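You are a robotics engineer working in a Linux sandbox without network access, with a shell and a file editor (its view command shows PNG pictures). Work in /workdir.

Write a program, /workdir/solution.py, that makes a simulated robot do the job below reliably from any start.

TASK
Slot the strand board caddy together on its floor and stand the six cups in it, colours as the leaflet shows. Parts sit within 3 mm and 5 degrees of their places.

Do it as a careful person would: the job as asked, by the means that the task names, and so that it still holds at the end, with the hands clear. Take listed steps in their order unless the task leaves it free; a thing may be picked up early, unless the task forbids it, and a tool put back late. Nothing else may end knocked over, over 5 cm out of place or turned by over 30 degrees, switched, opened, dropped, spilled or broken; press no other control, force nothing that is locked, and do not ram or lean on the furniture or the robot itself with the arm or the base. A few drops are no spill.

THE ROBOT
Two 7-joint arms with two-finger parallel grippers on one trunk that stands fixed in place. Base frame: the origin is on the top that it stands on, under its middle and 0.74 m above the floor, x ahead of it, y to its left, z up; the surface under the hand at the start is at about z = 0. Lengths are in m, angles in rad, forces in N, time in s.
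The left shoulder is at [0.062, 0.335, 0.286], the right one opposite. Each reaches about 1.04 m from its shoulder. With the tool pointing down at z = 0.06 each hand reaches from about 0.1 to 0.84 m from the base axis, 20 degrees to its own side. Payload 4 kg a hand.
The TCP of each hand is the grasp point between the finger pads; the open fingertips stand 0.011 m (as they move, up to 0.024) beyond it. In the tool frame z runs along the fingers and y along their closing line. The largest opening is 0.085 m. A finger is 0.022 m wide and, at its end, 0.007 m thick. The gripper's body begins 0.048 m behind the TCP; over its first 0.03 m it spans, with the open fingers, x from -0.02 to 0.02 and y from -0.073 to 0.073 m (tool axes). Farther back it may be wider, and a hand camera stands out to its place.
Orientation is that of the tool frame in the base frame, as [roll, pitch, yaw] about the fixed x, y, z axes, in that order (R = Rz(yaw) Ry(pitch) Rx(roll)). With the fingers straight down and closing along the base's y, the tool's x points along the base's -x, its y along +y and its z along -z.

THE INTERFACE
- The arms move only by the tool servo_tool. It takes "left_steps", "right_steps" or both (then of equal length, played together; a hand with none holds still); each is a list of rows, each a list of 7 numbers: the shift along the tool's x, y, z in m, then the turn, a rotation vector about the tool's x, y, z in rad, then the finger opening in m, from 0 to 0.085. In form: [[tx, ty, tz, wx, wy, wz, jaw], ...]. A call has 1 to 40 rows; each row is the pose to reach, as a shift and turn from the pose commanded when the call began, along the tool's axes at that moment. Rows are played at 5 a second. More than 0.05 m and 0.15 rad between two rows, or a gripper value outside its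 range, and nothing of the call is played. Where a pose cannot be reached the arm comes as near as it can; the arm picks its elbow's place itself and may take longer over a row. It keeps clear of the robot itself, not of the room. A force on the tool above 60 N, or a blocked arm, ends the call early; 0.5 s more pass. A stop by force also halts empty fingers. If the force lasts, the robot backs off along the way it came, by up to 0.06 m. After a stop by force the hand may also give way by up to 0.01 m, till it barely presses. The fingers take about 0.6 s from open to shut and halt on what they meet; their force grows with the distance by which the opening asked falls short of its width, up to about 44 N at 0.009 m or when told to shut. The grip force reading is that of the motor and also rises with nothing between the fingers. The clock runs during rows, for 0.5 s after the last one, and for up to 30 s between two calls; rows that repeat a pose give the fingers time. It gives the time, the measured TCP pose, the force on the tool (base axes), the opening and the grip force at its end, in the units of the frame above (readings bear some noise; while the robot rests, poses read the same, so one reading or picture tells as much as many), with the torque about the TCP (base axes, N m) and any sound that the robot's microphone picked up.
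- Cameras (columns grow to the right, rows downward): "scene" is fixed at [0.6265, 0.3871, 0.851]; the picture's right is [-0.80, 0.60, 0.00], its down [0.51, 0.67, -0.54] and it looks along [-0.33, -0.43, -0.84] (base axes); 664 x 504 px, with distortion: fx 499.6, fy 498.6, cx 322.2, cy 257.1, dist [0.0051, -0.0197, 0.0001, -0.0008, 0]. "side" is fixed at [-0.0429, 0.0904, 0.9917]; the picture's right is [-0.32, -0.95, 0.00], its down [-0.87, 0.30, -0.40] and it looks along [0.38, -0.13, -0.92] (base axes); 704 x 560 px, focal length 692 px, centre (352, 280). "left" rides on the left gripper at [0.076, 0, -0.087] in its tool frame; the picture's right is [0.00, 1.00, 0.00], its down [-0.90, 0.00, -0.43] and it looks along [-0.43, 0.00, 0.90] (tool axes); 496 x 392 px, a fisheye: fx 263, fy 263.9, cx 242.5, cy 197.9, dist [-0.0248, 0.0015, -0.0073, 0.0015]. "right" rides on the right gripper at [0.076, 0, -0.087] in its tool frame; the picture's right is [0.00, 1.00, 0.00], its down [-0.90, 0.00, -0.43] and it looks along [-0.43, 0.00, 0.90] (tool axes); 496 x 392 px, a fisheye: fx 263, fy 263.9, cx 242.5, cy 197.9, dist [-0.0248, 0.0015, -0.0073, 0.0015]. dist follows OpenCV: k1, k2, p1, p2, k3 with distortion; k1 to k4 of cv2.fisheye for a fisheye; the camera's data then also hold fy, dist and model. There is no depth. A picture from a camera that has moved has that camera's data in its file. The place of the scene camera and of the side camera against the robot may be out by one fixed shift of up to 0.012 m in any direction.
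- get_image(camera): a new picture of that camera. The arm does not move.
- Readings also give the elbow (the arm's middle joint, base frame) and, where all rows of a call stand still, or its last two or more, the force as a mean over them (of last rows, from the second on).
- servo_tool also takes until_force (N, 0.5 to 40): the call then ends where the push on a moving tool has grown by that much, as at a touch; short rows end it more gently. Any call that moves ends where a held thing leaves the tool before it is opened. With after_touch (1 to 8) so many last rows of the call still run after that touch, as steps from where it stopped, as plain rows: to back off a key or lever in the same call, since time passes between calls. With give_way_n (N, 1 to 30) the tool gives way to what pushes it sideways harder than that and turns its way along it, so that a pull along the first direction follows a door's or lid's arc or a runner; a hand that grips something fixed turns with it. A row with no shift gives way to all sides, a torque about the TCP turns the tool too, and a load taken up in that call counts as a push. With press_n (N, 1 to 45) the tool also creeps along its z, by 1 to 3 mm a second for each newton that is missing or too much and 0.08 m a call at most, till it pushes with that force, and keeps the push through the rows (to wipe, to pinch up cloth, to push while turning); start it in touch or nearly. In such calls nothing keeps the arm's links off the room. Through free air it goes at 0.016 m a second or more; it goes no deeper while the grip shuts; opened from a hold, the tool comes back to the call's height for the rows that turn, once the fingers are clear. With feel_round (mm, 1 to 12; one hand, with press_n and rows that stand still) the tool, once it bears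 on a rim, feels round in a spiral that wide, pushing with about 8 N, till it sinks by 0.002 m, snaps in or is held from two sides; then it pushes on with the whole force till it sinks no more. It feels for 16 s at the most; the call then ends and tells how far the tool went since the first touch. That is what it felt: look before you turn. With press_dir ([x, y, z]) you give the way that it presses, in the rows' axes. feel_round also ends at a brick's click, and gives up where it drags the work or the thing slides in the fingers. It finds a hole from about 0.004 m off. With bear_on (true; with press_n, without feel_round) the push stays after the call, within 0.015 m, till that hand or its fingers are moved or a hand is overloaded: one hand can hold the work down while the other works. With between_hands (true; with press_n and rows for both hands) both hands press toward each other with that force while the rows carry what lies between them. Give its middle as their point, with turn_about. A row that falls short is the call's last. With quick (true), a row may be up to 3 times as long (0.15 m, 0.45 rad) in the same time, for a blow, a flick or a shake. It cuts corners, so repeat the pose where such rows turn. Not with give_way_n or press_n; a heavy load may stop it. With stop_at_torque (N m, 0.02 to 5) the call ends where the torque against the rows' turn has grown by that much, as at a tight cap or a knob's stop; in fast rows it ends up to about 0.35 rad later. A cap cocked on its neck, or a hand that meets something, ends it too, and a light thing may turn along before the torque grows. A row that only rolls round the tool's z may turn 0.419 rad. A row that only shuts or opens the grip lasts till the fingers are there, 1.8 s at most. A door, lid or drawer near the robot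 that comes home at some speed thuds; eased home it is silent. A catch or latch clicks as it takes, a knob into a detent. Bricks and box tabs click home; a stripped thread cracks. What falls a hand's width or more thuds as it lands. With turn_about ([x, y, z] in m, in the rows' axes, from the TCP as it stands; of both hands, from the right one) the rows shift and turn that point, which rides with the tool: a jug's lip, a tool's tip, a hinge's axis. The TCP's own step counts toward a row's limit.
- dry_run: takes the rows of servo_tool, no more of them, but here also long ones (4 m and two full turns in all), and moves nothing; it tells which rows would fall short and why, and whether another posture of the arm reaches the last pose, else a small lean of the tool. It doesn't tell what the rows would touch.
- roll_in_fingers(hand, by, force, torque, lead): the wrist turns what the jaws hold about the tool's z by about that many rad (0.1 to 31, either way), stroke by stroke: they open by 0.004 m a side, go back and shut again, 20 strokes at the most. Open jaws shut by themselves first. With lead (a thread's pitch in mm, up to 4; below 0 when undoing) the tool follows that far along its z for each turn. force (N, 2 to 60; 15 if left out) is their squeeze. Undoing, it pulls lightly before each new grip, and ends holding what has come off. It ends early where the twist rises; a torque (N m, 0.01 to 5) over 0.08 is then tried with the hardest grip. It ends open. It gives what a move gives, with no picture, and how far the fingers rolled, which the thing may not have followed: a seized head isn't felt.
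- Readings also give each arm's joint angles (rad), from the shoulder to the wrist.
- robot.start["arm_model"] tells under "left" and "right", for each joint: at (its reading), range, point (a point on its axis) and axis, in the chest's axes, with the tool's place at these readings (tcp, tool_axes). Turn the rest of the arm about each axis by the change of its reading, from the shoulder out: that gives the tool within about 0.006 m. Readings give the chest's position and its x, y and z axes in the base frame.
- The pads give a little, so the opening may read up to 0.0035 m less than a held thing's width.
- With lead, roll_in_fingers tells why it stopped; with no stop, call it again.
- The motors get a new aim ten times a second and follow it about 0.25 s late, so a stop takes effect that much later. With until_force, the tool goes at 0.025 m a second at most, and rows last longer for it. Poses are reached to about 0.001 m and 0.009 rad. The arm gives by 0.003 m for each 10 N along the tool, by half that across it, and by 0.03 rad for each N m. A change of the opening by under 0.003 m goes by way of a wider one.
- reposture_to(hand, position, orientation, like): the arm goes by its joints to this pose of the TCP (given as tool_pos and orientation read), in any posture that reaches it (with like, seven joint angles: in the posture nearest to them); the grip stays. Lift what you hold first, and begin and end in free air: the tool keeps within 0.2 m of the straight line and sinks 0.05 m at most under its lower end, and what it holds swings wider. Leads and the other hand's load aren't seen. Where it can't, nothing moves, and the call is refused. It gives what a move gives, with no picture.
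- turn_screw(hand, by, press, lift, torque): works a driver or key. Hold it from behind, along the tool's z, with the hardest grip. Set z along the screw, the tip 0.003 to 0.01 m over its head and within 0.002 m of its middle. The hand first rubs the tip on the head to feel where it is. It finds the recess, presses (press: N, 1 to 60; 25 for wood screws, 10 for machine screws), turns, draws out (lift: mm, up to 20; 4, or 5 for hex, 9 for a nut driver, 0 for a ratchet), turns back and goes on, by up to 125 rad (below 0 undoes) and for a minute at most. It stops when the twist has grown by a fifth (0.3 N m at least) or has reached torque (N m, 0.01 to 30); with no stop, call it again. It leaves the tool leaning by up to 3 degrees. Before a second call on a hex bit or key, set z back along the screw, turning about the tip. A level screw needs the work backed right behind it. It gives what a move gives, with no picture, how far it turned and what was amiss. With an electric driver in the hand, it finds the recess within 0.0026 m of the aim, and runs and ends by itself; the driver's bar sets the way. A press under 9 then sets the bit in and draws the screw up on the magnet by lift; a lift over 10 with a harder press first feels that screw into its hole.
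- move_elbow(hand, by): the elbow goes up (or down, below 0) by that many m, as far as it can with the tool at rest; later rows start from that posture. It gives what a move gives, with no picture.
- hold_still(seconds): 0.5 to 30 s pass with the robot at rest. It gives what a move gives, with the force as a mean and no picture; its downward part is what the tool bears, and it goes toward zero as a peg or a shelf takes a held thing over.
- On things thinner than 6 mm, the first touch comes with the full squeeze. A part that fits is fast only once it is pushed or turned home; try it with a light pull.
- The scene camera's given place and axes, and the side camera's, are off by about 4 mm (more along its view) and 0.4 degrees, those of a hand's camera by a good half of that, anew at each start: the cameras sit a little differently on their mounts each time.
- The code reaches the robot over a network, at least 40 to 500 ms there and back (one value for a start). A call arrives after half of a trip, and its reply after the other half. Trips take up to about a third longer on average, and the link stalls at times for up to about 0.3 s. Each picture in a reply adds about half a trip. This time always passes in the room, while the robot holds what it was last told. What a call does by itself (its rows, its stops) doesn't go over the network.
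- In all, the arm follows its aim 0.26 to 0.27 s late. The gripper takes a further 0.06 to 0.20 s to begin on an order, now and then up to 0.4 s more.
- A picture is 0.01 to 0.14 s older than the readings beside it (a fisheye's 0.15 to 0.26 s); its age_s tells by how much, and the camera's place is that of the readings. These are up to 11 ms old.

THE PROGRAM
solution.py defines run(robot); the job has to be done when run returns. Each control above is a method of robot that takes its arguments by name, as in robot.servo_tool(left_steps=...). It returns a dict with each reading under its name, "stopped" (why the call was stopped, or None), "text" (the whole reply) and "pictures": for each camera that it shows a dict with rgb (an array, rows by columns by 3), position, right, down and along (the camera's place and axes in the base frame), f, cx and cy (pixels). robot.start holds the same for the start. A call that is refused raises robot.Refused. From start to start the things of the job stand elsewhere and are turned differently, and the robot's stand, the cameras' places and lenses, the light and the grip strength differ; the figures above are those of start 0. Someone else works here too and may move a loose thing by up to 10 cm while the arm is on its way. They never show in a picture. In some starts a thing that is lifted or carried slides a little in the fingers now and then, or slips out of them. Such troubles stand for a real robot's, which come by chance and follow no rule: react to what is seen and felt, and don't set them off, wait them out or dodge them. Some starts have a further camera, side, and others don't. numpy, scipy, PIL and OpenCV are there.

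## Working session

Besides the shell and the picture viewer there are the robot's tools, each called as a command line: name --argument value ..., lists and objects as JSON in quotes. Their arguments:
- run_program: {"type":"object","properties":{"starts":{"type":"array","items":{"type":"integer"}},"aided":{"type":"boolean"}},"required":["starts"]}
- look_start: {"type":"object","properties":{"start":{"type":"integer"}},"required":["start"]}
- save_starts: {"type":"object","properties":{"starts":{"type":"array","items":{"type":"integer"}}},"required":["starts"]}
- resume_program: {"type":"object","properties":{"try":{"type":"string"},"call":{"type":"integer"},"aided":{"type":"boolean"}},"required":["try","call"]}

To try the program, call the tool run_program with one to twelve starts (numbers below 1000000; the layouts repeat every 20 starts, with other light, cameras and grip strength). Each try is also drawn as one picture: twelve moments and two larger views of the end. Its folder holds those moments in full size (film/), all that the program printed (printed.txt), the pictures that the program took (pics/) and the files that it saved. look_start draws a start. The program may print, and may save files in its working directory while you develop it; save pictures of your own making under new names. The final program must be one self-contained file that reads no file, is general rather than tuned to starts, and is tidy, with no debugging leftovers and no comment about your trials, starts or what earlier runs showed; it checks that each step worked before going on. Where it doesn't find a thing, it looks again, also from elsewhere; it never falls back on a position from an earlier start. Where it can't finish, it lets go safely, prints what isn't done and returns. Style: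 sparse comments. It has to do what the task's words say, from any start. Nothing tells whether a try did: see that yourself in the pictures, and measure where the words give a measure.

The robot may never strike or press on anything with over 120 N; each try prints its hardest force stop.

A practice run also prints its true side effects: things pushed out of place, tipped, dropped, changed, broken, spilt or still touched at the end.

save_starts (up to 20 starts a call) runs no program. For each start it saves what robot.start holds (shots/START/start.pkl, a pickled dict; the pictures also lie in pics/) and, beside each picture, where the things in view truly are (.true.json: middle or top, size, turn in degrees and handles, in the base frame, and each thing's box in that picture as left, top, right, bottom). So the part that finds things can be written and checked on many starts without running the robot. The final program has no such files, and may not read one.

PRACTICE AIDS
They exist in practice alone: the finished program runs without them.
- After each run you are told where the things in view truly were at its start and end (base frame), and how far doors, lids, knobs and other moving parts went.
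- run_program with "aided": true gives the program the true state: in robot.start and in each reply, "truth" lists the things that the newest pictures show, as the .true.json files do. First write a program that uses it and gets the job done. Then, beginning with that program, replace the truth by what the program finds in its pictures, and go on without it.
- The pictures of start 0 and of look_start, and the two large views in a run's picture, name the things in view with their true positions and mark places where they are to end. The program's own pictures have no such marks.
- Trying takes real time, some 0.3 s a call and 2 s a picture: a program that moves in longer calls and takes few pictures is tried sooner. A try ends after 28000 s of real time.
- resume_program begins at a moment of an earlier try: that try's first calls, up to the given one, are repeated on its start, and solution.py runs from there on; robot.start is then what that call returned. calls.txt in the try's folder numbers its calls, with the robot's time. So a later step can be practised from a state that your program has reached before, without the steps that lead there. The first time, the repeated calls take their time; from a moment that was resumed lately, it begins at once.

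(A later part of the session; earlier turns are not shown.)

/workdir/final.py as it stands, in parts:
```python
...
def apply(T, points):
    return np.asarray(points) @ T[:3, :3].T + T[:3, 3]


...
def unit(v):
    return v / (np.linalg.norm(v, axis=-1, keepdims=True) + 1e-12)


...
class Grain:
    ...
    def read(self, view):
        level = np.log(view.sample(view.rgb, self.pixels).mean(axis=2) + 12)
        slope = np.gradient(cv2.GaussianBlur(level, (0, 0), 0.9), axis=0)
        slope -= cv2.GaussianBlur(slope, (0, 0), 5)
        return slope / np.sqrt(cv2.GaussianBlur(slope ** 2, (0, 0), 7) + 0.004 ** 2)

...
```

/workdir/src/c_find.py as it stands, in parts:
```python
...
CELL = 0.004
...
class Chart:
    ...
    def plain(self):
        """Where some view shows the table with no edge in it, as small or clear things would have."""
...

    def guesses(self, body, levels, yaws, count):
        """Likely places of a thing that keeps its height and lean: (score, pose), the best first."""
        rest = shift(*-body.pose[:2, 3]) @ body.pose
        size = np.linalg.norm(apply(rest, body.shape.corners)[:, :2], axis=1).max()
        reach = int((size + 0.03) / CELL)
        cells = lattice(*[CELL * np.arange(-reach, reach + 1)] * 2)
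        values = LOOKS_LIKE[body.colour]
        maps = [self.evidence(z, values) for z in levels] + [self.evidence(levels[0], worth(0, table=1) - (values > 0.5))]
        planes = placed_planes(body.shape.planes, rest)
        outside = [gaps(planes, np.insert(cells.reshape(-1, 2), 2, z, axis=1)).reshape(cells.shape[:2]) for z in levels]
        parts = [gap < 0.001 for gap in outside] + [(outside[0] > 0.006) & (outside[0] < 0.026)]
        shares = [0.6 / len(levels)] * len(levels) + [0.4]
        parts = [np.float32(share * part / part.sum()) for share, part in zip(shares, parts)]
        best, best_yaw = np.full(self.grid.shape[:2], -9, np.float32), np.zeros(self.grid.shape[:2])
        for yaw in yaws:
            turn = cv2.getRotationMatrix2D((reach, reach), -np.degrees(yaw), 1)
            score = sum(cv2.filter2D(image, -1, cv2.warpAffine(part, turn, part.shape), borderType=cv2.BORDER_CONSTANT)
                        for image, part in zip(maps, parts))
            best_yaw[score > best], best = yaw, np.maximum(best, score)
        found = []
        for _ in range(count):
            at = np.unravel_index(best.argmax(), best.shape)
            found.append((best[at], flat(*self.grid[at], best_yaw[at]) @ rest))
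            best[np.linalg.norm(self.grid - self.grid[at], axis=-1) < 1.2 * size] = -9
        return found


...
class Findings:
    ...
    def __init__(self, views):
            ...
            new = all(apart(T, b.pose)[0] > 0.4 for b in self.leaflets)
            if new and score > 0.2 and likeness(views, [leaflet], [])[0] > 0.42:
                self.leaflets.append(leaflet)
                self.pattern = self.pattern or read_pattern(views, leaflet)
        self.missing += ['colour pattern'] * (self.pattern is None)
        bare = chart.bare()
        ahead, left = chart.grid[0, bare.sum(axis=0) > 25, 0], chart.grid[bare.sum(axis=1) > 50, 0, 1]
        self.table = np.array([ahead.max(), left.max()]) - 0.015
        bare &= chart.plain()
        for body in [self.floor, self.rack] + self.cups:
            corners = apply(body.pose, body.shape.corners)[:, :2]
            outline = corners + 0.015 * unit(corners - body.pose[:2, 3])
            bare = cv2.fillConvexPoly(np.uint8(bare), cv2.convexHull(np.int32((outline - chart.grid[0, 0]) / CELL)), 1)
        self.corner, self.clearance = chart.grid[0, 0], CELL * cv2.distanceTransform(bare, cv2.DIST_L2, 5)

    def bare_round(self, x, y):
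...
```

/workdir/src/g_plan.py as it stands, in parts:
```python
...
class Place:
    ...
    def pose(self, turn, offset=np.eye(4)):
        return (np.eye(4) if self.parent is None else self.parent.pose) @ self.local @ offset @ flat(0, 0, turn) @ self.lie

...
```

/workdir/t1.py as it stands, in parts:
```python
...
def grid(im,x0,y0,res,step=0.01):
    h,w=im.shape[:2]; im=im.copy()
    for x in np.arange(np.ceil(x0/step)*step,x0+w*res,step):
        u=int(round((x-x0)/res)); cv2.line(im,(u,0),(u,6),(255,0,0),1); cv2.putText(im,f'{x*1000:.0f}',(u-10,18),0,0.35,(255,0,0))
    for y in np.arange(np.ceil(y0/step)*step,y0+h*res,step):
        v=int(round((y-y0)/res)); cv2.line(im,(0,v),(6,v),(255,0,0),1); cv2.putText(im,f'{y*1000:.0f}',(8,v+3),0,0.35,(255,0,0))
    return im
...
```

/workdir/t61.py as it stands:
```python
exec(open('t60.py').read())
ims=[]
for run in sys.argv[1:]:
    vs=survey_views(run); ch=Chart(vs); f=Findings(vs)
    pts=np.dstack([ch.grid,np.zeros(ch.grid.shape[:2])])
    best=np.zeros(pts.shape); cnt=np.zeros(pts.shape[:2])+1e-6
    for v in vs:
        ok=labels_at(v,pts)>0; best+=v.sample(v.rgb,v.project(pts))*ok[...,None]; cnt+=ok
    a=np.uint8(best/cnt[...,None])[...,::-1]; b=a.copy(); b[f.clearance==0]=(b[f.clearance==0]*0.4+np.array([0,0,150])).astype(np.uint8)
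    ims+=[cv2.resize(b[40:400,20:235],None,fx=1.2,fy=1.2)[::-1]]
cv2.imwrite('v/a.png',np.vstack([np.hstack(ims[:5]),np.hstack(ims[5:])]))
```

```bash
cd /workdir && cat ed1.py | head -20 && cat > ed3.py <<'EOF'
def sub(f,a,b):
    s=open(f).read(); assert s.count(a)==1,(f,a,s.count(a)); open(f,'w').write(s.replace(a,b))
sub('src/c_find.py',"""        bare &= chart.plain()
        for body in [self.floor, self.rack] + self.cups:
            corners = apply(body.pose, body.shape.corners)[:, :2]
            outline = corners + 0.015 * unit(corners - body.pose[:2, 3])
            bare = cv2.fillConvexPoly(np.uint8(bare), cv2.convexHull(np.int32((outline - chart.grid[0, 0]) / CELL)), 1)
        self.corner, self.clearance = chart.grid[0, 0], CELL * cv2.distanceTransform(bare, cv2.DIST_L2, 5)
""","""        kit = [self.floor, self.rack] + self.cups
        bare = (bare & (chart.plain() | chart.covered(kit, 0.05))) | chart.covered(kit, 0.015)
        self.corner, self.clearance = chart.grid[0, 0], CELL * cv2.distanceTransform(np.uint8(bare), cv2.DIST_L2, 5)
""")
sub('src/c_find.py',"""    def guesses(self, body, levels, yaws, count):
""","""    def covered(self, bodies, margin):
        mask = np.zeros(self.grid.shape[:2], np.uint8)
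        for body in bodies:
            corners = apply(body.pose, body.shape.corners)[:, :2]
            outline = corners + margin * unit(corners - body.pose[:2, 3])
            cv2.fillConvexPoly(mask, cv2.convexHull(np.int32((outline - self.grid[0, 0]) / CELL)), 1)
        return mask > 0

    def guesses(self, body, levels, yaws, count):
""")
EOF
python ed3.py && cat build.sh && ./build.sh dev_tail.py && ls runs | tail -30 && cat t60.py
```

```text
def sub(f,a,b):
    s=open('src/'+f).read(); assert s.count(a)==1,(f,a,s.count(a)); open('src/'+f,'w').write(s.replace(a,b))
sub('e_driver.py','''                arm.jaw = jaw or arm.jaw
                self.glide(arm, found[0])
                LOG('joints', arm, found[1])
                return self.settle(arm, goal)
''','''                arm.jaw, start = jaw or arm.jaw, arm.aim
                self.glide(arm, found[0])
                LOG('joints', arm, found[1])
                arrived = self.settle(arm, goal)
                if not arrived:
                    self.retrace(arm, [start] + found[0])
                return arrived
''')
sub('e_driver.py','''    def set_jaw(self, arm, jaw):''','''    def retrace(self, arm, way):
        """Go back along a way that the arm could not follow to its end."""
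        now = np.argmin([np.dot(apart(T, arm.pose), (1, 0.1)) for T in way])
        LOG('say', 'NOTE retrace', now, len(way), mm(arm.pose), arm.joints.round(2))
        self.trim(arm)
        self.glide(arm, straight(arm.aim, way[now]) + way[:now][::-1])
#!/bin/bash
cd /workdir; cat src/*.py > solution.py; for f in "$@"; do cat $f >> solution.py; done
033_start254
033_start255
033_start256
033_start257
033_start258
033_start259
033_start260
033_start261
033_start262
033_start263
033_start264
033_start265
034_start266
034_start268
034_start269
034_start270
034_start271
034_start272
034_start273
034_start275
035_start266
035_start268
035_start269
035_start270
035_start271
035_start272
035_start273
035_start275
036_start266
037_start266
# offline: a job in the state of a saved view of a run
exec(open('fake.py').read().split('class Fit:')[0])
import pickle
def LOG(*a): pass
def survey_views(run):
    out=[]; mounts={}
    for d in _pk.load(open(run+'/survey.pkl','rb')):
        key=(d['pic']['rgb'].shape, None if d['tint'] is None else tuple(np.round(d['tint'],5)))
        out.append(View(d['pic'],mounts.setdefault(key,Mount()),d['hand'],d['jaw'],d['links']))
    return out
def job_at(run,n):
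    s=int(run.split('start')[1])
    job=Job(Fake(_pk.load(open(f'shots/{s%20}/start.pkl','rb')))); JOB[0]=job
    for a in job.arms: a.joints,a.aim,a.pose=a.park_joints,a.parked,a.parked
    job.things=B=[Body(k,T,colour=c) for k,c,T in _pk.load(open(run+'/view%03d.pkl'%n,'rb'))['things']]; job.floor,job.rack=B[1:3]
    job.found=Findings(survey_views(run)); job.walls=job.found.table
    for b in B[3:]:
        if b.kind in RACK_ORDER:
            if b.pose[2,2]<0.95: b.astray=True
            else: b.put(b.pose,job.floor if np.linalg.norm(b.pose[:2,3]-job.floor.pose[:2,3])<0.11 else job.rack)
    return job
def show(moves): return ' + '.join('%s w%.0f at %s lean %.2f/%.2f -> %s'%(m.arm.name,m.grip.width*1000,np.round(apply(m.grip.pose,(0,0,0.015))*1000),np.arccos(-m.poses()[1][2,2]),np.arccos(-m.poses()[3][2,2]),m.place.parent or mm(m.place.local)[:3]) for m in moves)
```

```bash
cd /workdir && cat src/g_plan.py
```

```text
# ---------------------------------------------------------------- grips and places

LIFT = 0.075


class Grip:
    """A tool pose in a thing's frame, with the opening to come with and the width between the pads."""

    def __init__(self, pad, inset, jaw, width, cost, drop=0.0):
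        self.pose = pad @ shift(z=inset - tip_reach(width))
        self.jaw, self.width, self.cost, self.drop = jaw, width, cost, drop


def board_grips(kind):
    top, depths = {'side': (WALL, (0.035, 0.028)), 'cross': (WALL, (0.024,)), 'handle': (0.12, (0.036, 0.024))}[kind]
    for depth, flip, lean in itertools.product(depths, (0, np.pi), (0, 0.17, -0.17, 0.35, -0.35, 0.52, -0.52)):
        height = top - depth + 0.012 * np.cos(lean) + 0.011 * abs(np.sin(lean))
        yield Grip(pointing_down((0, 0, height), flip, lean), 0.012, 0.022, THICK, 6 * lean ** 2 + 60 * (depths[0] - depth))


def cup_grips():
    slope = CUP_HALF * (1 - CUP_TAPER) / CUP_TOP
    for drop, quarter, lean in itertools.product((0.007, 0), range(4), (0, 0.2, -0.2, 0.45, -0.45, 0.7, -0.7)):
        turn, cost = flat(0, 0, quarter * np.pi / 2), 10 * lean ** 2 + (drop == 0)
        height = CUP_TOP - 0.0142 - drop + 0.007 * np.cos(lean) + 0.011 * abs(np.sin(lean))
        yield Grip(turn @ pointing_down((0, 0, height), 0, lean), 0.007, 0.066, 2 * CUP_HALF, cost, drop)
        wall = turn @ frame((0, CUP_HALF - 0.001 - slope * drop, height), (-slope, 0, 0))
        for flip in (0, np.pi):
            yield Grip(wall @ pointing_down((0, 0, 0), flip, lean), 0.007, 0.014, 0.0028, 0.7 + cost, drop)


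def rough_board_grips(kind):
    """Across the board's width from either face, and across its thickness from all round."""
    spans = {'side': [(0.063, -TAB, WALL), (0.015, 0, WALL)], 'cross': [(0.047, 0, WALL), (0.018, 0, WALL)],
             'handle': [(0.025, 0.1, 0.12), (0.014, 0, 0.074), (0.103, 0, WALL)]}[kind]
    for (x, low, high), end, face, flip, lean in itertools.product(spans, (-1, 1), (-1, 1), (0, np.pi), (0, 0.3, -0.3)):
        spot = frame((end * x, 0, (low + high) / 2), (face * np.pi / 2, 0, 0))
        pad = spot @ pointing_down((0, 0, 0.011 * abs(np.sin(lean))), flip, lean)
        for inset, cost in ((0.009, 0), (0.002, 0.5)):
            yield Grip(pad, inset, min(0.085, high - low + 0.011), high - low, 150 * x ** 2 + 12 * lean ** 2 + cost)
    shape = SHAPES[kind]
    patch = np.array(list(itertools.product(np.arange(-0.01, 0.011, 0.004), [0], np.arange(-0.026, 0, 0.004))))
    for lean, offset in itertools.product(np.arange(0, 6.2, np.pi / 8), np.arange(-0.09, 0.1, 0.03)):
        for depth in np.arange(-0.12, 0.04, 0.003):
            tip = pointing_down(shape.middle, 0, lean) @ shift(offset, 0, depth)
            if (gaps(shape.planes, apply(tip, patch)) < 0.0005).sum() >= 20:
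                cost = 0.5 + 150 * (offset ** 2 + depth ** 2)
                yield from (Grip(tip @ flat(0, 0, flip), 0, 0.019, THICK, cost) for flip in (0, np.pi))
                break


def rough_cup_grips():
    for quarter, lean, inset in itertools.product(range(4), np.arange(0, 6.2, np.pi / 12), (0.003, -0.008)):
        yield Grip(pointing_down((0, 0, CUP_TOP / 2), quarter * np.pi / 2, lean), inset, 0.064, 0.0492, 1 + (inset < 0))


def keeping_off(kind, grips):
    """Those grips in which the hand's body and camera keep off the thing."""
    return [g for g in grips if gaps(gripper(g.width)[0][:5], apply(inv(g.pose), SHAPES[kind].skin)).min() > 0.012]


GRIPS = {kind: keeping_off(kind, cup_grips() if kind == 'cup' else board_grips(kind))
         for kind in ('side', 'cross', 'handle', 'cup')}


def rough_grips(kind):
    """Grips that will do to pick up a thing that is astray."""
    return keeping_off(kind, rough_cup_grips() if kind == 'cup' else rough_board_grips(kind))


class Place:
    """Where a thing is to go, in its parent's frame. At entry above that it may first touch; at rim it must fit."""

    def __init__(self, parent, local, entry=0.0, rim=None, aside=0.0, lie=np.eye(4)):
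        self.parent, self.local, self.entry, self.aside, self.lie = parent, local, entry, aside, lie
        self.rim = entry if rim is None else rim

    def pose(self, turn, offset=np.eye(4)):
        return (np.eye(4) if self.parent is None else self.parent.pose) @ self.local @ offset @ flat(0, 0, turn) @ self.lie

    def hover(self, turn):
        return self.pose(turn, shift(0, self.aside, self.entry + 0.03))


def lying(kind, roll):
    """The pose of a thing that rests at the origin, rolled about its x."""
    shape = SHAPES[kind]
    T = frame(turn=(roll, 0, 0)) @ shift(*-shape.middle)
    return raised(T, -apply(T, shape.corners)[:, 2].min())


class Move:
    def __init__(self, arm, body, grip, place, turn):
        self.arm, self.body, self.grip, self.place, self.turn = arm, body, grip, place, turn
        self.drop = grip.drop if place.entry else 0.0

    def short_of_grip(self, distance):
        pick = self.body.pose @ self.grip.pose
        return pick @ shift(z=-distance) if self.body.astray else raised(pick, distance)

    def poses(self):
        """Above the thing, on it, above its place and in its place."""
        put = raised(self.place.pose(self.turn) @ self.grip.pose, self.drop)
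        return self.short_of_grip(LIFT), self.short_of_grip(0), self.place.hover(self.turn) @ self.grip.pose, put

    def cost(self, which=(0, 1, 2, 3)):
        poses, total = self.poses(), self.grip.cost
        for i in which:
            total += self.arm.strain(poses[i]) / 2 if np.isfinite(total) else 0
        return total


class Planner(Watcher):
    """Chooses arm, grip and way."""

    def __init__(self, robot):
        super().__init__(robot)
        self.mishaps, self.known, self.floor_shift = [], {}, None

    def rooms(self, arm, body, joints=None, hands=()):
        """The room with the thing and without it; the other arm is parked unless its joints are given."""
        other = self.other(arm)
        links = other.capsules(other.park_joints) if joints is None else other.capsules(joints)[:4]
        return [Room([b for b in self.things if b is not without] + list(hands), links, self.walls, True)
                for without in (None, body)]

    def lift_off(self, move, room, pick):
        """The way up with the thing in hand; a loose one may be drawn away from what overhangs it."""
        load = apply(move.body.pose, move.body.shape.skin[::2]) + (0, 0, 0.01)
        slants = [(0, 0)] + [(0.012, 0), (-0.012, 0), (0, 0.012), (0, -0.012)] * (move.body.parent is None)
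        heights = (0.003, 0.03, 0.06)
        if move.body.astray and move.body.parent is None:
            load, heights = np.vstack([load, apply(pick, gripper(move.grip.width)[1]) + (0, 0, 0.01)]), heights + (0.09,)
            slants += [(0.03 * np.cos(a), 0.03 * np.sin(a)) for a in np.arange(8) * np.pi / 4]

        def gap(slant):
            return min(0.005, *(room.gap(load + (*slant, z), 0.01) for z in heights))
        bend = shift(*max(slants, key=gap), 0.015) @ pick
        clear = raised(bend, 0.015)
        return straight(pick, bend, 0.006) + straight(bend, clear, 0.01) + straight(clear, raised(bend, LIFT - 0.015))

    def descent(self, arm, upper, lower, jaw, room, free):
        """The joints above a pose that the empty hand can get down to, or None."""
        key = arm, room, jaw, tuple(lower.round(4).ravel())
            start = arm.ready_joints, arm.ready
            if arm is self.active and room.clear(arm, q := arm.elbow_up(arm.joints), arm.aim, jaw, -0.002):
                start = q, arm.aim
            way = free.hand_clear(arm, lower, jaw, 0.002) and room.route(arm, *start, upper, jaw)
            clear = way and free.trace(arm, way[1], straight(upper, lower), jaw, 0.002) is not None
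            self.known[key] = way[1] if clear else None

    def reaches(self, move, room, free):
        above, pick = move.poses()[:2]
        if free.hand_clear(move.arm, pick, move.grip.width, 0.001):
            return self.descent(move.arm, above, pick, move.grip.jaw, room, free)
        return None

    def feasible(self, move, room, free, onward=None):
        """The joints at the end of the move, or None if it cannot be made."""
        arm, jaw, onward = move.arm, move.grip.jaw, onward or free
        _, pick, hover, put = move.poses()
        if not (free.hand_clear(arm, pick, jaw, 0.002) and onward.hand_clear(arm, put, jaw, 0.002)):
            return None
        if self.descent(arm, hover, put, jaw, onward, onward) is None or (q := self.reaches(move, room, free)) is None:
            return None
        lifted = self.lift_off(move, onward, pick)[-1]
        q = onward.trace(arm, q, [lifted], jaw, 0.002)
        load = apply(inv(move.grip.pose), move.body.shape.skin)
        way = None if q is None else onward.route(arm, arm.elbow_up(q), lifted, hover, jaw, load)
        return way and onward.trace(arm, way[1], straight(hover, put), jaw, 0.002)

    def plan(self, bodies, places, grips=None, turns=None):
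        """The easiest move of one of these things to one of these places, or None."""
        options, rooms, self.known = [], {}, {}
        for arm, body in itertools.product(self.arms, bodies):
            rooms[arm, body] = self.rooms(arm, body)
            for grip in grips or GRIPS[body.kind]:
                moves = [Move(arm, body, grip, place, turn) for place in places for turn in turns or body.turns]
                in_reach = moves and np.isfinite(moves[0].cost((0, 1)))
                if in_reach and rooms[arm, body][1].hand_clear(arm, moves[0].poses()[1], grip.jaw, 0.002):
                    for move in moves:
                        yaws = [arm.polar(T)[3] for T in move.poses()[1::2]]
                        extra = 0.5 * (arm is not self.active) + 3 * self.mishaps.count((arm, body, grip))
                        options.append((move.cost() + extra + 0.05 * abs(yaws[0] - yaws[1]), move))
        options = sorted((option for option in options if np.isfinite(option[0])), key=lambda option: option[0])
        return next((m for _, m in options if self.feasible(m, *rooms[m.arm, m.body]) is not None), None)

    def way_in(self, arm, body, grips, places, room):
        """The easiest move with one of these grips whose end the arm can get to, or None."""
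        moves = [Move(arm, body, grip, place, turn) for grip in grips for place in places for turn in body.turns]
        costs = [places.index(move.place) + move.cost((2, 3)) for move in moves]
        moves = [moves[i] for i in np.argsort(costs) if np.isfinite(costs[i])]
        return next((m for m in moves if self.descent(arm, *m.poses()[2:], m.grip.jaw, room, room) is not None), None)

    def hand_over_options(self, giver, body, places):
        taker, (room, free) = self.other(giver), self.rooms(giver, body)
        spots = ((0.38, 0, 0.24), (0.3, 0, 0.3), (0.46, 0, 0.32), (0.38, 0.1, 0.3), (0.38, -0.1, 0.3))
        air = [Place(None, flat(x, y, yaw, z), lie=frame(turn=(roll, 0, 0)) @ shift(*-body.shape.middle))
               for x, y, z in spots for yaw in np.arange(12) * np.pi / 6 for roll in np.arange(-2, 3) * np.pi / 4]
        onward = self.rooms(taker, body)[1]
        seconds = [(move, move.cost((2, 3)) + np.array([taker.strain(spot.pose(0) @ grip.pose) for spot in air]))
                   for grip in GRIPS[body.kind] if (move := self.way_in(taker, body, [grip], places, onward))]
        firsts, count = [Move(giver, body, grip, air[0], 0) for grip in rough_grips(body.kind)], 0
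        for first in sorted(firsts, key=lambda move: move.cost((0, 1))):
            grip, cost = first.grip, first.cost((0, 1)) + 3 * self.mishaps.count((giver, body, first.grip))
            if count == 10 or not np.isfinite(cost):
                return
            if not free.hand_clear(giver, first.poses()[1], grip.jaw, 0.002):
                continue
            mates = [second for second in seconds if hands_apart(grip, second[0].grip)]
            if mates and self.reaches(first, room, free) is not None:
                count += 1
                strains = np.array([giver.strain(spot.pose(0) @ grip.pose) for spot in air])
                costs = cost + strains + [mate[1] for mate in mates]
                for i, j in zip(*np.unravel_index(np.argsort(costs, axis=None)[:12], costs.shape)):
                    yield costs[i, j], Move(giver, body, grip, air[j], 0), mates[i][0], (room, free), onward

    def plan_hand_over(self, body, places):
        """One arm's move into the air and the other's from there, or None."""
        self.known, was = {}, body.local
        options = [o for giver in self.arms for o in self.hand_over_options(giver, body, places) if np.isfinite(o[0])]
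        for _, first, second, rooms, onward in sorted(options, key=lambda option: option[0]):
            joints = self.feasible(first, *rooms)
            if joints is not None:
                body.local, active, self.active = first.place.pose(0), self.active, None
                hand = hand_body(body.local @ first.grip.pose, first.grip.width)
                works = self.feasible(second, *self.rooms(second.arm, body, joints, [hand]), onward) is not None
                body.local, self.active = was, active
                if works:
                    return first, second
        return None

    def table_places(self, body, roll=0.0, count=10):
        """Bare places on the table, those first that both arms reach best."""
        room, lie = Room([b for b in self.things if b is not body], [], self.walls), lying(body.kind, roll)
        size = {'cup': 0.065, 'handle': 0.08}.get(body.kind, 0.045)
        half = 0 if body.kind == 'cup' else body.shape.corners[:, 0].max() - 0.02
        line = np.unique([(x, 0, 0.012) for x in np.linspace(-half, half, 5)], axis=0)
        rings = [(r * np.cos(a), r * np.sin(a), 0) for r in (0.02, size / 2, size) for a in np.arange(0, 6.2, 0.3)]
        patch, turns, spots = (line[:, None] + rings).reshape(-1, 3), range(4 if half else 1), []
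        for x, y, turn in itertools.product(np.arange(0.09, 0.66, 0.03), np.arange(-0.51, 0.6, 0.03), turns):
            T = flat(x, y, heading(self.floor.pose) + turn * np.pi / 4)
            if all(self.found.bare_round(*p[:2]) > size for p in apply(T, line)):
                if room.gap(apply(T, patch), 0.02) > 0.008 and room.robot_gap(apply(T, patch), []) > 0.03:
                    spots.append((max(abs(np.hypot(*(arm.shoulder[:2] - (x, y))) - 0.42) for arm in self.arms), T))
        spread = []
        for _, T in sorted(spots, key=lambda spot: spot[0]):
            if all(apart(T, other)[0] > 0.055 for other in spread):
                spread.append(T)
        return [Place(None, T, lie=lie) for T in spread[:count]]

    def stations(self, body):
        """Where a thing can be stood for a while."""
        if body.kind == 'cup':
            return self.table_places(body)
        taken = [round(b.local[1, 3] / RACK_PITCH) + 3 for b in self.things if b.parent is self.rack]
        return [Place(self.rack, rack_slot(i, body.kind), RACK_TOP - RACK_FOOT) for i, made_for in enumerate(RACK_ORDER)
                if i not in taken and (made_for == 'cross') == (body.kind == 'cross')]

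    def plan_retrieval(self, body, places):
        """The moves that take a thing that is astray to its place, or at least to where it lies better."""
        for goals in (places, self.stations(body)):
            if move := self.plan([body], goals):
                return [move]
        if body.kind == 'cup':
            moves = self.plan_righting(body)
        else:
            moves = self.plan_hand_over(body, places + self.stations(body)) or self.plan_clearing(body)
        if not moves:
            raise Trouble(f'the {body} lies where no hand can take it')
        return moves

    def plan_clearing(self, body):
        """Stand a board on the bare table, or else lay it there."""
        for roll in (0, np.pi / 2, -np.pi / 2):
            spots = [s for s in self.table_places(body, roll) if np.linalg.norm(s.local[:2, 3] - body.middle[:2]) > 0.05]
            if move := self.plan([body], spots[:5], rough_grips(body.kind)):
                return [move]
        return None

    def plan_righting(self, body):
        """Stand a cup upright, or else lay it where that can be done."""
        grips, was = rough_grips('cup'), body.local
        if move := self.plan([body], self.table_places(body, 0, 6), grips):
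            return [move]
        for spot, turn in itertools.product(self.table_places(body, np.pi / 2, 6), body.turns):
            if move := self.plan([body], [spot], grips, [turn]):
                body.local = spot.pose(turn)
                onward = self.plan([body], self.table_places(body, 0, 3), grips)
                body.local = was
                if onward:
                    return [move]
        return None


def hands_apart(first, second):
    """Whether two hands can come to and hold one thing with these grips."""
    way = [inv(first.pose) @ second.pose @ shift(z=-d) for d in (0, 0.03, 0.06)]
    return all(gaps(gripper(first.jaw)[0], apply(T, gripper(second.jaw)[1])).min() > 0.012 for T in way)
```

```bash
cd /workdir && cat src/h_job.py
```

```text
# ---------------------------------------------------------------- handling

def steps(start, goal, step):
    n = int(np.ceil(apart(start, goal)[0] / step))
    return [blend(start, goal)(f) for f in np.linspace(0, 1, n + 1)[1:]]


class Handler(Planner):
    """Takes things and puts them in place."""
    chance = np.random.default_rng(1)

    def come_near(self, move):
        """Bring the open hand to just short of its grip; False if the thing is not as the plan expects."""
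        arm, body, jaw = move.arm, move.body, move.grip.jaw
        if not self.travel(arm, move.short_of_grip(LIFT), jaw):
            raise Trouble(f'there is no way to the {body}')
        if body.astray:
            if self.look_round(arm, body, move.short_of_grip(LIFT), jaw):
                clear = self.room(arm, body).hand_clear(arm, move.short_of_grip(0), jaw, -0.003)
                return clear and self.travel(arm, move.short_of_grip(LIFT), jaw)
            if body.parent is None:
                self.find_fallen(arm, body, [body.middle])
            return False
        if not self.look(arm, body.parent or body, ROUGH):
            return False
        stopped = self.play(arm, straight(arm.aim, move.short_of_grip(0.04), 0.015), rest=3)
        if stopped or not self.look(arm, body.parent or body):
            self.rise(arm, 0.04)
            return False
        self.trim(arm, 0.7)
        return True

    def pick(self, move):
        """Take the thing, also from the other hand; False if that did not work."""
        arm, body, grip, giver = move.arm, move.body, move.grip, self.other(move.arm)
        if not self.come_near(move):
            return False
        bend, pick = move.short_of_grip(0.036), move.short_of_grip(0)
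        back = unit(bend[:3, 3] - pick[:3, 3])
        self.play(arm, steps(arm.aim, bend, 0.004) + steps(bend, pick, 0.004), rest=1, until_force=7)
        LOG('down', arm, pick, None)
        if (arm.pose - pick)[:3, 3] @ back < 0.004:
            self.set_jaw(arm, 0.0)
        LOG('shut', arm, pick, None)
        if not max(grip.width - 0.004, 0.6 * grip.width) < arm.opening < grip.width + 0.003:
            self.mishaps.append((arm, body, grip))
            self.set_jaw(arm, grip.jaw)
            self.rise(arm, LIFT, back)
            return False
        way = [] if giver.held else self.lift_off(move, self.room(arm, body), arm.aim)
        off = twist(inv(arm.pose) @ body.pose @ grip.pose) * (1, 0, 1, 0, 1, 0)
        body.parent, body.local = arm, frame(off[:3], off[3:]) @ inv(grip.pose)
        arm.held, arm.grip, arm.grain = body, grip, None
        if giver.held:
            giver.held = None
            self.set_jaw(giver, giver.grip.jaw)
            self.rise(giver, 0.07, -giver.aim[:3, 2])
        if body.kind != 'cup' and grip in GRIPS[body.kind]:
            self.mark_held(arm)
        self.play(arm, way, rest=2)
        LOG('lifted', arm, raised(pick, LIFT), None)
        return True

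    def mark_held(self, arm):
        view, body = self.view(arm.name), arm.held
        fit = Fit([view], [body], self.things, {body: (0.001, 0.0004, 0, 0, 0, 0.003)}, FINE)
        LOG('look', arm, view, fit)
        if fit.agreement()[0] < 0.7:
            fit.undo()
        arm.grain = Grain(view, body)

    @staticmethod
    def height(move):
        return move.body.pose[2, 3] - move.place.pose(0)[2, 3]

    @staticmethod
    def goal(move, height, offset=(0, 0, 0)):
        return move.place.pose(move.turn, flat(*offset, height)) @ inv(move.body.local)

    def rub(self, move, size):
        """Slide the board about on the rim under a light push, so that it drops in where it fits."""
        arm = move.arm
        for phase in self.chance.uniform(0, 2 * np.pi, (4, 3)):
            offsets = size * np.sin(phase + np.outer(range(14), (0.4, 0.95, 0.6))) * (0.0016, 0.0012, 0.009)
            way = [self.goal(move, self.height(move), offset) for offset in offsets]
            self.play(arm, way, press_n=2.5, press_dir=(-arm.aim[2, :3]).tolist())
            arm.aim = raised(arm.aim, arm.pose[2, 3] - arm.aim[2, 3])
            LOG('say', '   rub h %.1f' % (1000 * self.height(move)), np.round(twist(inv(move.place.pose(move.turn)) @ move.body.pose)[[0, 1, 5]] * 1000, 1), np.round(arm.force, 1), np.round(arm.moment, 2))
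            if self.height(move) < move.place.rim - 0.003:
                return

    def enter(self, move):
        """Bring the board's joints in, never pushing hard enough to turn it in the fingers."""
        arm, body, place = move.arm, move.body, move.place
        for size in (1, 1.4, 1, 1.8, 1, 1.4, 2):
            held = body.local
            self.play(arm, steps(arm.aim, self.goal(move, place.entry + 0.004), 0.004), rest=2, until_force=7)
            self.trim(arm, 0.5)
            start = self.goal(move, self.height(move))
            self.play(arm, [start] + steps(start, self.goal(move, place.rim - 0.005), 0.0012), rest=1, until_force=3.5)
            LOG('say', '   peck at', np.round(twist(inv(place.pose(move.turn)) @ body.pose)[[0, 1, 5]] * 1000, 1), 'h %.1f' % (1000 * self.height(move)), np.round(arm.force, 1))
            if self.height(move) > place.rim - 0.003:
                self.rub(move, size)
            self.glance(arm, place.parent)
            if self.height(move) < place.rim - 0.003 and apart(held, body.local)[1] < 0.015 and self.push_home(move):
                return True
            self.draw_out(move, 0.008)
            if not self.look(arm, place.parent):
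                break
        return False

    def draw_out(self, move, clearance):
        arm = move.arm
        self.trim(arm)
        lift = max(0.004, move.place.entry + clearance - self.height(move))
        self.play(arm, steps(arm.aim, raised(arm.aim, lift), 0.003), rest=2)

    def push_home(self, move):
        arm, held = move.arm, move.body.local
        for force in (6, 10, 14):
            self.play(arm, steps(arm.aim, raised(arm.aim, -self.height(move) - 0.004), 0.002), rest=1, until_force=force)
            LOG('say', '   home h %.1f' % (1000 * self.height(move)), np.round(arm.force, 1), np.round(arm.moment, 2))
            if self.height(move) > 0.002:
                self.glance(arm, move.place.parent)
            if self.height(move) <= 0.002:
                return True
            if apart(held, move.body.local)[1] > 0.025:
                break
            self.trim(arm)
            wiggle = 0.001 * np.array([(1, 0, -1), (0, 1, -1), (-1, 0, -1), (0, -1, -1), (0, 0, -1)])
            self.play(arm, [arm.aim @ frame(step) for step in wiggle], rest=1)
        return False

    def lower(self, move):
        """Lower a cup into its cell, or a thing onto the table."""
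        arm, place = move.arm, move.place
        for x, y in ((0, 0), (0, 0), (0.003, 0), (-0.003, 0), (0, 0.003), (0, -0.003)):
            top = self.goal(move, place.entry + 0.004, (x, y, 0))
            bottom = self.goal(move, -0.003, (x, y, 0))
            bottom[2, 3] = max(bottom[2, 3], move.poses()[3][2, 3] - 0.002)
            self.play(arm, steps(arm.aim, top, 0.004) + steps(top, bottom, 0.003), rest=1, until_force=5)
            LOG('say', '   cup h %.1f' % (1000 * self.height(move)), np.round(arm.force, 1))
            if place.parent is None:
                return True
            if self.height(move) < 0.022:
                self.centre(move)
                return True
            self.play(arm, steps(arm.aim, raised(arm.aim, 0.015), 0.005), rest=2)
            self.glance(arm, place.parent)
        return False

    def centre(self, move):
        """Bring a cup to the very middle of its cell."""
        arm = move.arm
        self.glance(arm, move.place.parent)
        for _ in range(3):
            goal = self.goal(move, max(self.height(move), 0.001))
            LOG('say', '   centre', mm(inv(goal) @ arm.pose), np.round(arm.force, 1))
            if np.linalg.norm((move.body.pose - move.place.pose(0))[:2, 3]) < 0.0006:
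                return
            self.trim(arm)
            self.play(arm, [goal], rest=2, until_force=4)

    def let_go(self, move):
        arm, body, place = move.arm, move.body, move.place
        body.put(place.pose(move.turn), place.parent)
        body.astray, arm.held = place.parent is None and (body.kind != 'cup' or place.lie[2, 2] < 0.9), None
        self.set_jaw(arm, move.grip.jaw)
        self.rise(arm, 0.06)

    def put(self, move):
        arm, body, place = move.arm, move.body, move.place
        for _ in range(4):
            if not self.travel(arm, place.hover(move.turn) @ inv(body.local)):
                raise Trouble(f'there is no way to the place of the {body}')
            if place.parent is None or self.look(arm, place.parent, ROUGH):
                break
        else:
            raise Trouble(f'the place of the {body} is not to be seen')
        if not (self.lower(move) if body.kind == 'cup' or place.parent is None else self.enter(move)):
            self.draw_out(move, 0.03)
            raise Trouble(f'the {body} does not go in')
        if place.parent is self.floor and self.floor_shift is not None:
            self.slide_floor(move)
        self.let_go(move)

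    def slide_floor(self, move):
        """Draw the floor along by the board that stands in it."""
        arm, start, way, self.floor_shift = move.arm, move.arm.pose, self.floor_shift, None
        self.trim(arm)
        self.play(arm, steps(arm.aim, raised(way @ arm.aim, 0.002), 0.003), rest=2, until_force=10)
        self.floor.local = shift(*(arm.pose - start)[:2, 3]) @ self.floor.local
        LOG('say', 'NOTE slid', mm(inv(start) @ arm.pose), np.round(arm.force, 1))
        self.glance(arm, self.floor)
        self.push_home(move)

    def set_down(self, arm):
        """Put what the hand holds on the table, or else back in the rack."""
        body, room = arm.held, self.room(arm)
        rolls = sorted(np.arange(4) * np.pi / 2, key=lambda roll: (lying(body.kind, roll) @ inv(body.local))[2, 2])
        places = self.table_places(body, 0 if arm.grip in GRIPS[body.kind] else rolls[0])
        places += self.stations(body) if arm.grain else []
        load = apply(body.local, body.shape.skin)
        for place, turn in itertools.product(places, body.turns):
            move = Move(arm, body, arm.grip, place, turn)
            hover, put = move.poses()[2:]
            way = np.isfinite(move.cost((2, 3))) and room.route(arm, arm.joints, arm.aim, hover, arm.opening, load)
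            if way and room.trace(arm, way[1], straight(hover, put), arm.grip.jaw, 0.001) is not None:
                return self.put(move)
        raise Trouble(f'there is no room to set the {body} down')

    def carry_out(self, moves):
        """Make one move, or two with a hand-over between them; False if the thing was not taken."""
        first, last = moves[0], moves[-1]
        for move in moves: LOG('say', '==', move.arm.name, str(move.body), mm(move.grip.pose), 'to', mm(move.place.pose(move.turn)), 'w', move.grip.width)
        self.take_arm(first.arm)
        if not self.pick(first):
            return False
        if last is not first:
            if not self.travel(first.arm, first.poses()[3]):
                raise Trouble(f'there is no way to hand the {first.body} over')
            self.unpark(last.arm)
            if not self.pick(last):
                self.travel(first.arm, first.place.pose(0) @ inv(first.body.local))
                if not self.pick(last):
                    raise Trouble(f'the {last.arm.name} hand cannot take the {first.body} over')
            self.take_arm(last.arm)
        self.put(last)
        if not last.body.astray:
            self.look(last.arm, last.place.parent or last.body)
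        return True

    def recover(self, trouble):
        """Free the hands after a mishap, and find what has fallen."""
        LOG('say', 'NOTE recover', trouble)
        if not isinstance(trouble, Lost):
            arm = next((arm for arm in self.arms if arm.held), self.active)
            try:
                self.rise(arm, 0.03)
                if arm.held:
                    self.take_arm(arm)
                    self.set_down(arm)
                self.withdraw(arm)
                return
            except Lost as lost:
                trouble = lost
        arm = trouble.arm
        body, arm.held = arm.held, None
        self.things.remove(body)
        self.rise(arm, 0.07)
        self.find_fallen(arm, body, trouble.spots)


# ---------------------------------------------------------------- the job

ALLOWED, ASIDE = np.array([0.003, np.radians(5)]), 0.005
CUP_PLAY, BOARD_PLAY = (0.002, 0.002, 0.0005, 0.01, 0.01, 0.05), (0.001, 0.0005, 0.003, 0.01, 0.02, 0.005)


class Job(Handler):
    def __init__(self, robot):
        super().__init__(robot)
        self.stages, self.placed = [], {}

    @property
    def done(self):
        return {part: place for part, place in self.placed.items() if part.parent is self.floor}

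    def lay_out(self):
        """The leaflet's steps: kind, colour and places."""
        floor, crosswise = self.floor, [flat(x * PITCH, 0, np.pi / 2) for x in (-1.5, -0.5, 0.5, 1.5)]
        self.stages = [('side', 'wood', [Place(floor, shift(0, y, 0), TAB) for y in (-PITCH, PITCH)]),
                      ('cross', 'wood', [Place(floor, T, WALL, WALL / 2) for T in crosswise]),
                      ('handle', 'wood', [Place(floor, np.eye(4), WALL, WALL / 2)])]
        for column, (row, side) in itertools.product((1, 0, 2), enumerate((1, -1))):
            place = Place(floor, shift((column - 1) * PITCH, side * PITCH / 2, 0), WALL, aside=side * ASIDE)
            self.stages.append(('cup', self.found.pattern[3 * row + column], [place]))

    def cells_in_reach(self, way):
        """Whether, with the floor shifted so, a hand could bring a cup into each cell with room to spare."""
        floor = Body('floor', way @ self.floor.pose)
        parts = [Body(kind, place.local, floor) for kind, _, places in self.stages for place in places]
        scene = [b for b in self.things if b.kind in ('foot', 'rack', 'leaflet')] + [floor]
        for i, cup in list(enumerate(parts))[-6:]:
            place = Place(floor, cup.local, WALL, aside=ASIDE * np.sign(cup.local[1, 3]))
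            for arm in self.arms:
                links = [(a, b, radius + 0.007) for a, b, radius in self.other(arm).capsules(self.other(arm).park_joints)]
                if self.way_in(arm, cup, GRIPS['cup'], [place], Room(scene + parts[:i], links, self.walls, True)):
                    break
            else:
                return False
        return True

    def make_room(self):
        """If the floor lies too near the robot, choose a small shift for it over bare table."""
        if self.cells_in_reach(np.eye(4)):
            return
        room = Room([b for b in self.things if b is not self.floor], [], self.walls)
        for angle in (0, 0.6, -0.6, 1.2, -1.2, 1.8, -1.8, np.pi):
            way = shift(0.038 * np.cos(angle), 0.038 * np.sin(angle))
            points = apply(way @ self.floor.pose, self.floor.shape.skin) + (0, 0, 0.012)
            clear = min(room.gap(points, 0.02), *(self.found.bare_round(*p[:2]) for p in points)) > 0.01
            if clear and self.cells_in_reach(way):
                self.floor_shift = way
                return

    def transfer(self, bodies, places):
        """Bring one of the things to one of the places; gives the move, or None if none is possible."""
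        trouble = Trouble(f'the {bodies[0]} cannot be brought to its place')
        for _ in range(10):
            astray = [body for body in bodies if body.astray]
            moves = self.plan_retrieval(astray[0], places) if astray else [self.plan(bodies, places)]
            if moves[0] is None:
                return None
            try:
                if self.carry_out(moves) and moves[-1].place in places:
                    return moves[-1]
            except Trouble as mishap:
                trouble = mishap
                self.mishaps += [(move.arm, move.body, move.grip) for move in moves]
                self.recover(mishap)
        raise trouble

    def fill(self, kind, colour, places):
        for _ in range(12):
            free = [place for place in places if place not in self.done.values()]
            if not free:
                return
            bodies = [b for b in self.things if (b.kind, b.colour) == (kind, colour) and b not in self.done]
            if not bodies:
                raise Trouble(f'a {name_of(kind, colour)} is missing')
            if move := self.transfer(bodies, free):
                self.placed[move.body] = move.place
                self.measure(move.arm, [self.latest], [move.body])
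                self.touch_up(move.body, 0.6 if kind == 'cup' else 0.9)
            elif not (kind == 'cross' and self.shift_handle()) and not self.relay(bodies, free):
                break
        raise Trouble(f'no arm can bring the {bodies[0]} to its place')

    def misfit(self, part):
        """How far a part sits from its place, as a share of what is allowed."""
        return np.max(part.off(self.placed[part].pose(0)) / ALLOWED)

    def touch_up(self, part, limit):
        for _ in range(2):
            if part in self.done and self.misfit(part) > limit and (move := self.transfer([part], [self.placed[part]])):
                self.measure(move.arm, [self.latest], [part])

    def measure(self, arm, views, parts):
        """See how parts sit in the caddy, and look for those that are not there."""
        plays = {part: CUP_PLAY if part.kind == 'cup' else BOARD_PLAY for part in parts}
        fit = Fit(views, self.family(self.floor), self.things, {self.floor: PLANAR, **plays}, FINE)
        if sunk := [part for part in parts if part.local[2, 3] < -0.0007]:
            fit.undo()
            for part in sunk:  # It can be no lower than flat on the floor.
                part.local = flat(*part.local[:2, 3], heading(part.local))
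                plays[part] = np.multiply(plays[part], (1, 1, 0, 0, 0, 1))
            fit = Fit(views, self.family(self.floor), self.things, {self.floor: PLANAR, **plays}, FINE)
        LOG('look', arm, views, fit)
        for part in parts:
            share, sight = likeness(views, [part], self.things)
            LOG('say', '   seat', str(part), np.round(1000 * (part.middle - apply(self.placed[part].pose(0), part.shape.middle)), 1), 'at', np.round(1000 * part.middle, 1), 'off %.1f turn %.1f' % tuple(part.off(self.placed[part].pose(0)) * (1000, 57.3)), 'ag %.2f like %.2f %.2f' % (fit.agreement(part)[0], share, sight))
            if sight > 0.15 and (share < 0.5 or fit.agreement(part)[0] < 0.3):
                self.find_fallen(arm, part, [part.middle])
                part.astray = self.misfit(part) > 2.5
                part.put(part.pose, None if part.astray else self.floor)
            elif part.kind != 'cup' and len(views) == 1 and self.misfit(part) < 0.9:
                part.local = fit.origin[part]

    def shift_handle(self):
        """The tall handle board keeps the hand off its neighbours in the rack."""
        handle = self.found.boards[-1]
        return handle.local[1, 3] > 0.1 and any(self.transfer([handle], [slot]) for slot in self.stations(handle))

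    def relay(self, bodies, places):
        """Stand one of the things where it can be taken on from."""
        body = bodies[0]
        for station in self.stations(body):
            was = body.parent, body.local
            body.put(station.pose(0), station.parent)
            onward = self.plan([body], places)
            body.parent, body.local = was
            if onward and self.transfer(bodies, [station]):
                return True
        return False

    def inspect(self):
        """Look the caddy over from three sides."""
        arm = self.handy_arm(self.floor.middle, self.active, 0.1)
        self.take_arm(arm)
        goals = [self.over(arm, self.floor.middle, 0.2, yaw) @ shift(0.03) for yaw in (1.9, 0, -1.9)]
        views = [self.view(arm.name) for goal in goals if self.travel(arm, goal, 0.085)]
        if not (views and self.locate(views[0], self.floor)):
            raise Trouble('the caddy cannot be looked over')
        self.measure(arm, views, list(self.done))

    def assemble(self):
        self.survey()
        self.lay_out()
        self.make_room()
        boards, cups = self.stages[:3], self.stages[3:]
        for stage in boards:
            self.fill(*stage)
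        self.inspect()
        if len(self.undone()) > len(cups):
            raise Trouble('the boards do not sit as they should')
        for _ in range(3):
            for stage in cups:
                try:
                    self.fill(*stage)
                except Trouble as trouble:
                    if any(arm.held for arm in self.arms):
                        raise
                    print(f'Going on, though {trouble}.')
                    LOG('trouble', trouble)
            self.inspect()
            for part in self.done:
                if part.kind == 'cup':
                    self.touch_up(part, 0.75)
            if not self.undone():
                return

    def stand_back(self):
        """Let go of what is held, where it cannot fall far, and take the hands away."""
        for arm in sorted(self.arms, key=lambda a: a.pose[2, 3]):
            if arm.held:
                with contextlib.suppress(Trouble, self.robot.Refused):
                    self.set_down(arm)
            if arm.held:
                arm.held = None
                self.play(arm, steps(arm.aim, raised(arm.aim, -arm.aim[2, 3]), 0.004), until_force=5)
                self.set_jaw(arm, arm.grip.jaw)
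            self.rise(arm, max(0.0, 0.28 - arm.aim[2, 3]))

    def undone(self):
        good = [place for part, place in self.done.items() if self.misfit(part) <= 1]
        names = [name_of(kind, colour) for kind, colour, places in self.stages for place in places if place not in good]
        return names if self.stages else ['all parts']


def run(robot):
    job = Job(robot)
    JOB[0] = job  # LOG
    try:
        job.assemble()
    except Exception as trouble:
        print(f'Stopped: {trouble}.')
        LOG('trouble', trouble)
    with contextlib.suppress(Trouble, robot.Refused):
        job.stand_back()
    undone = ', '.join(job.undone())
    print(f'Not in place: {undone}.' if undone else 'The caddy is together and the six cups stand in it.')
```

```bash
cd /workdir && OMP_NUM_THREADS=1 python t61.py runs/033_start25{4,5,6,7,8,9} runs/033_start26{0,1} runs/035_start269 runs/035_start272 2>&1 | tail -5
```

```text
(no output)
```

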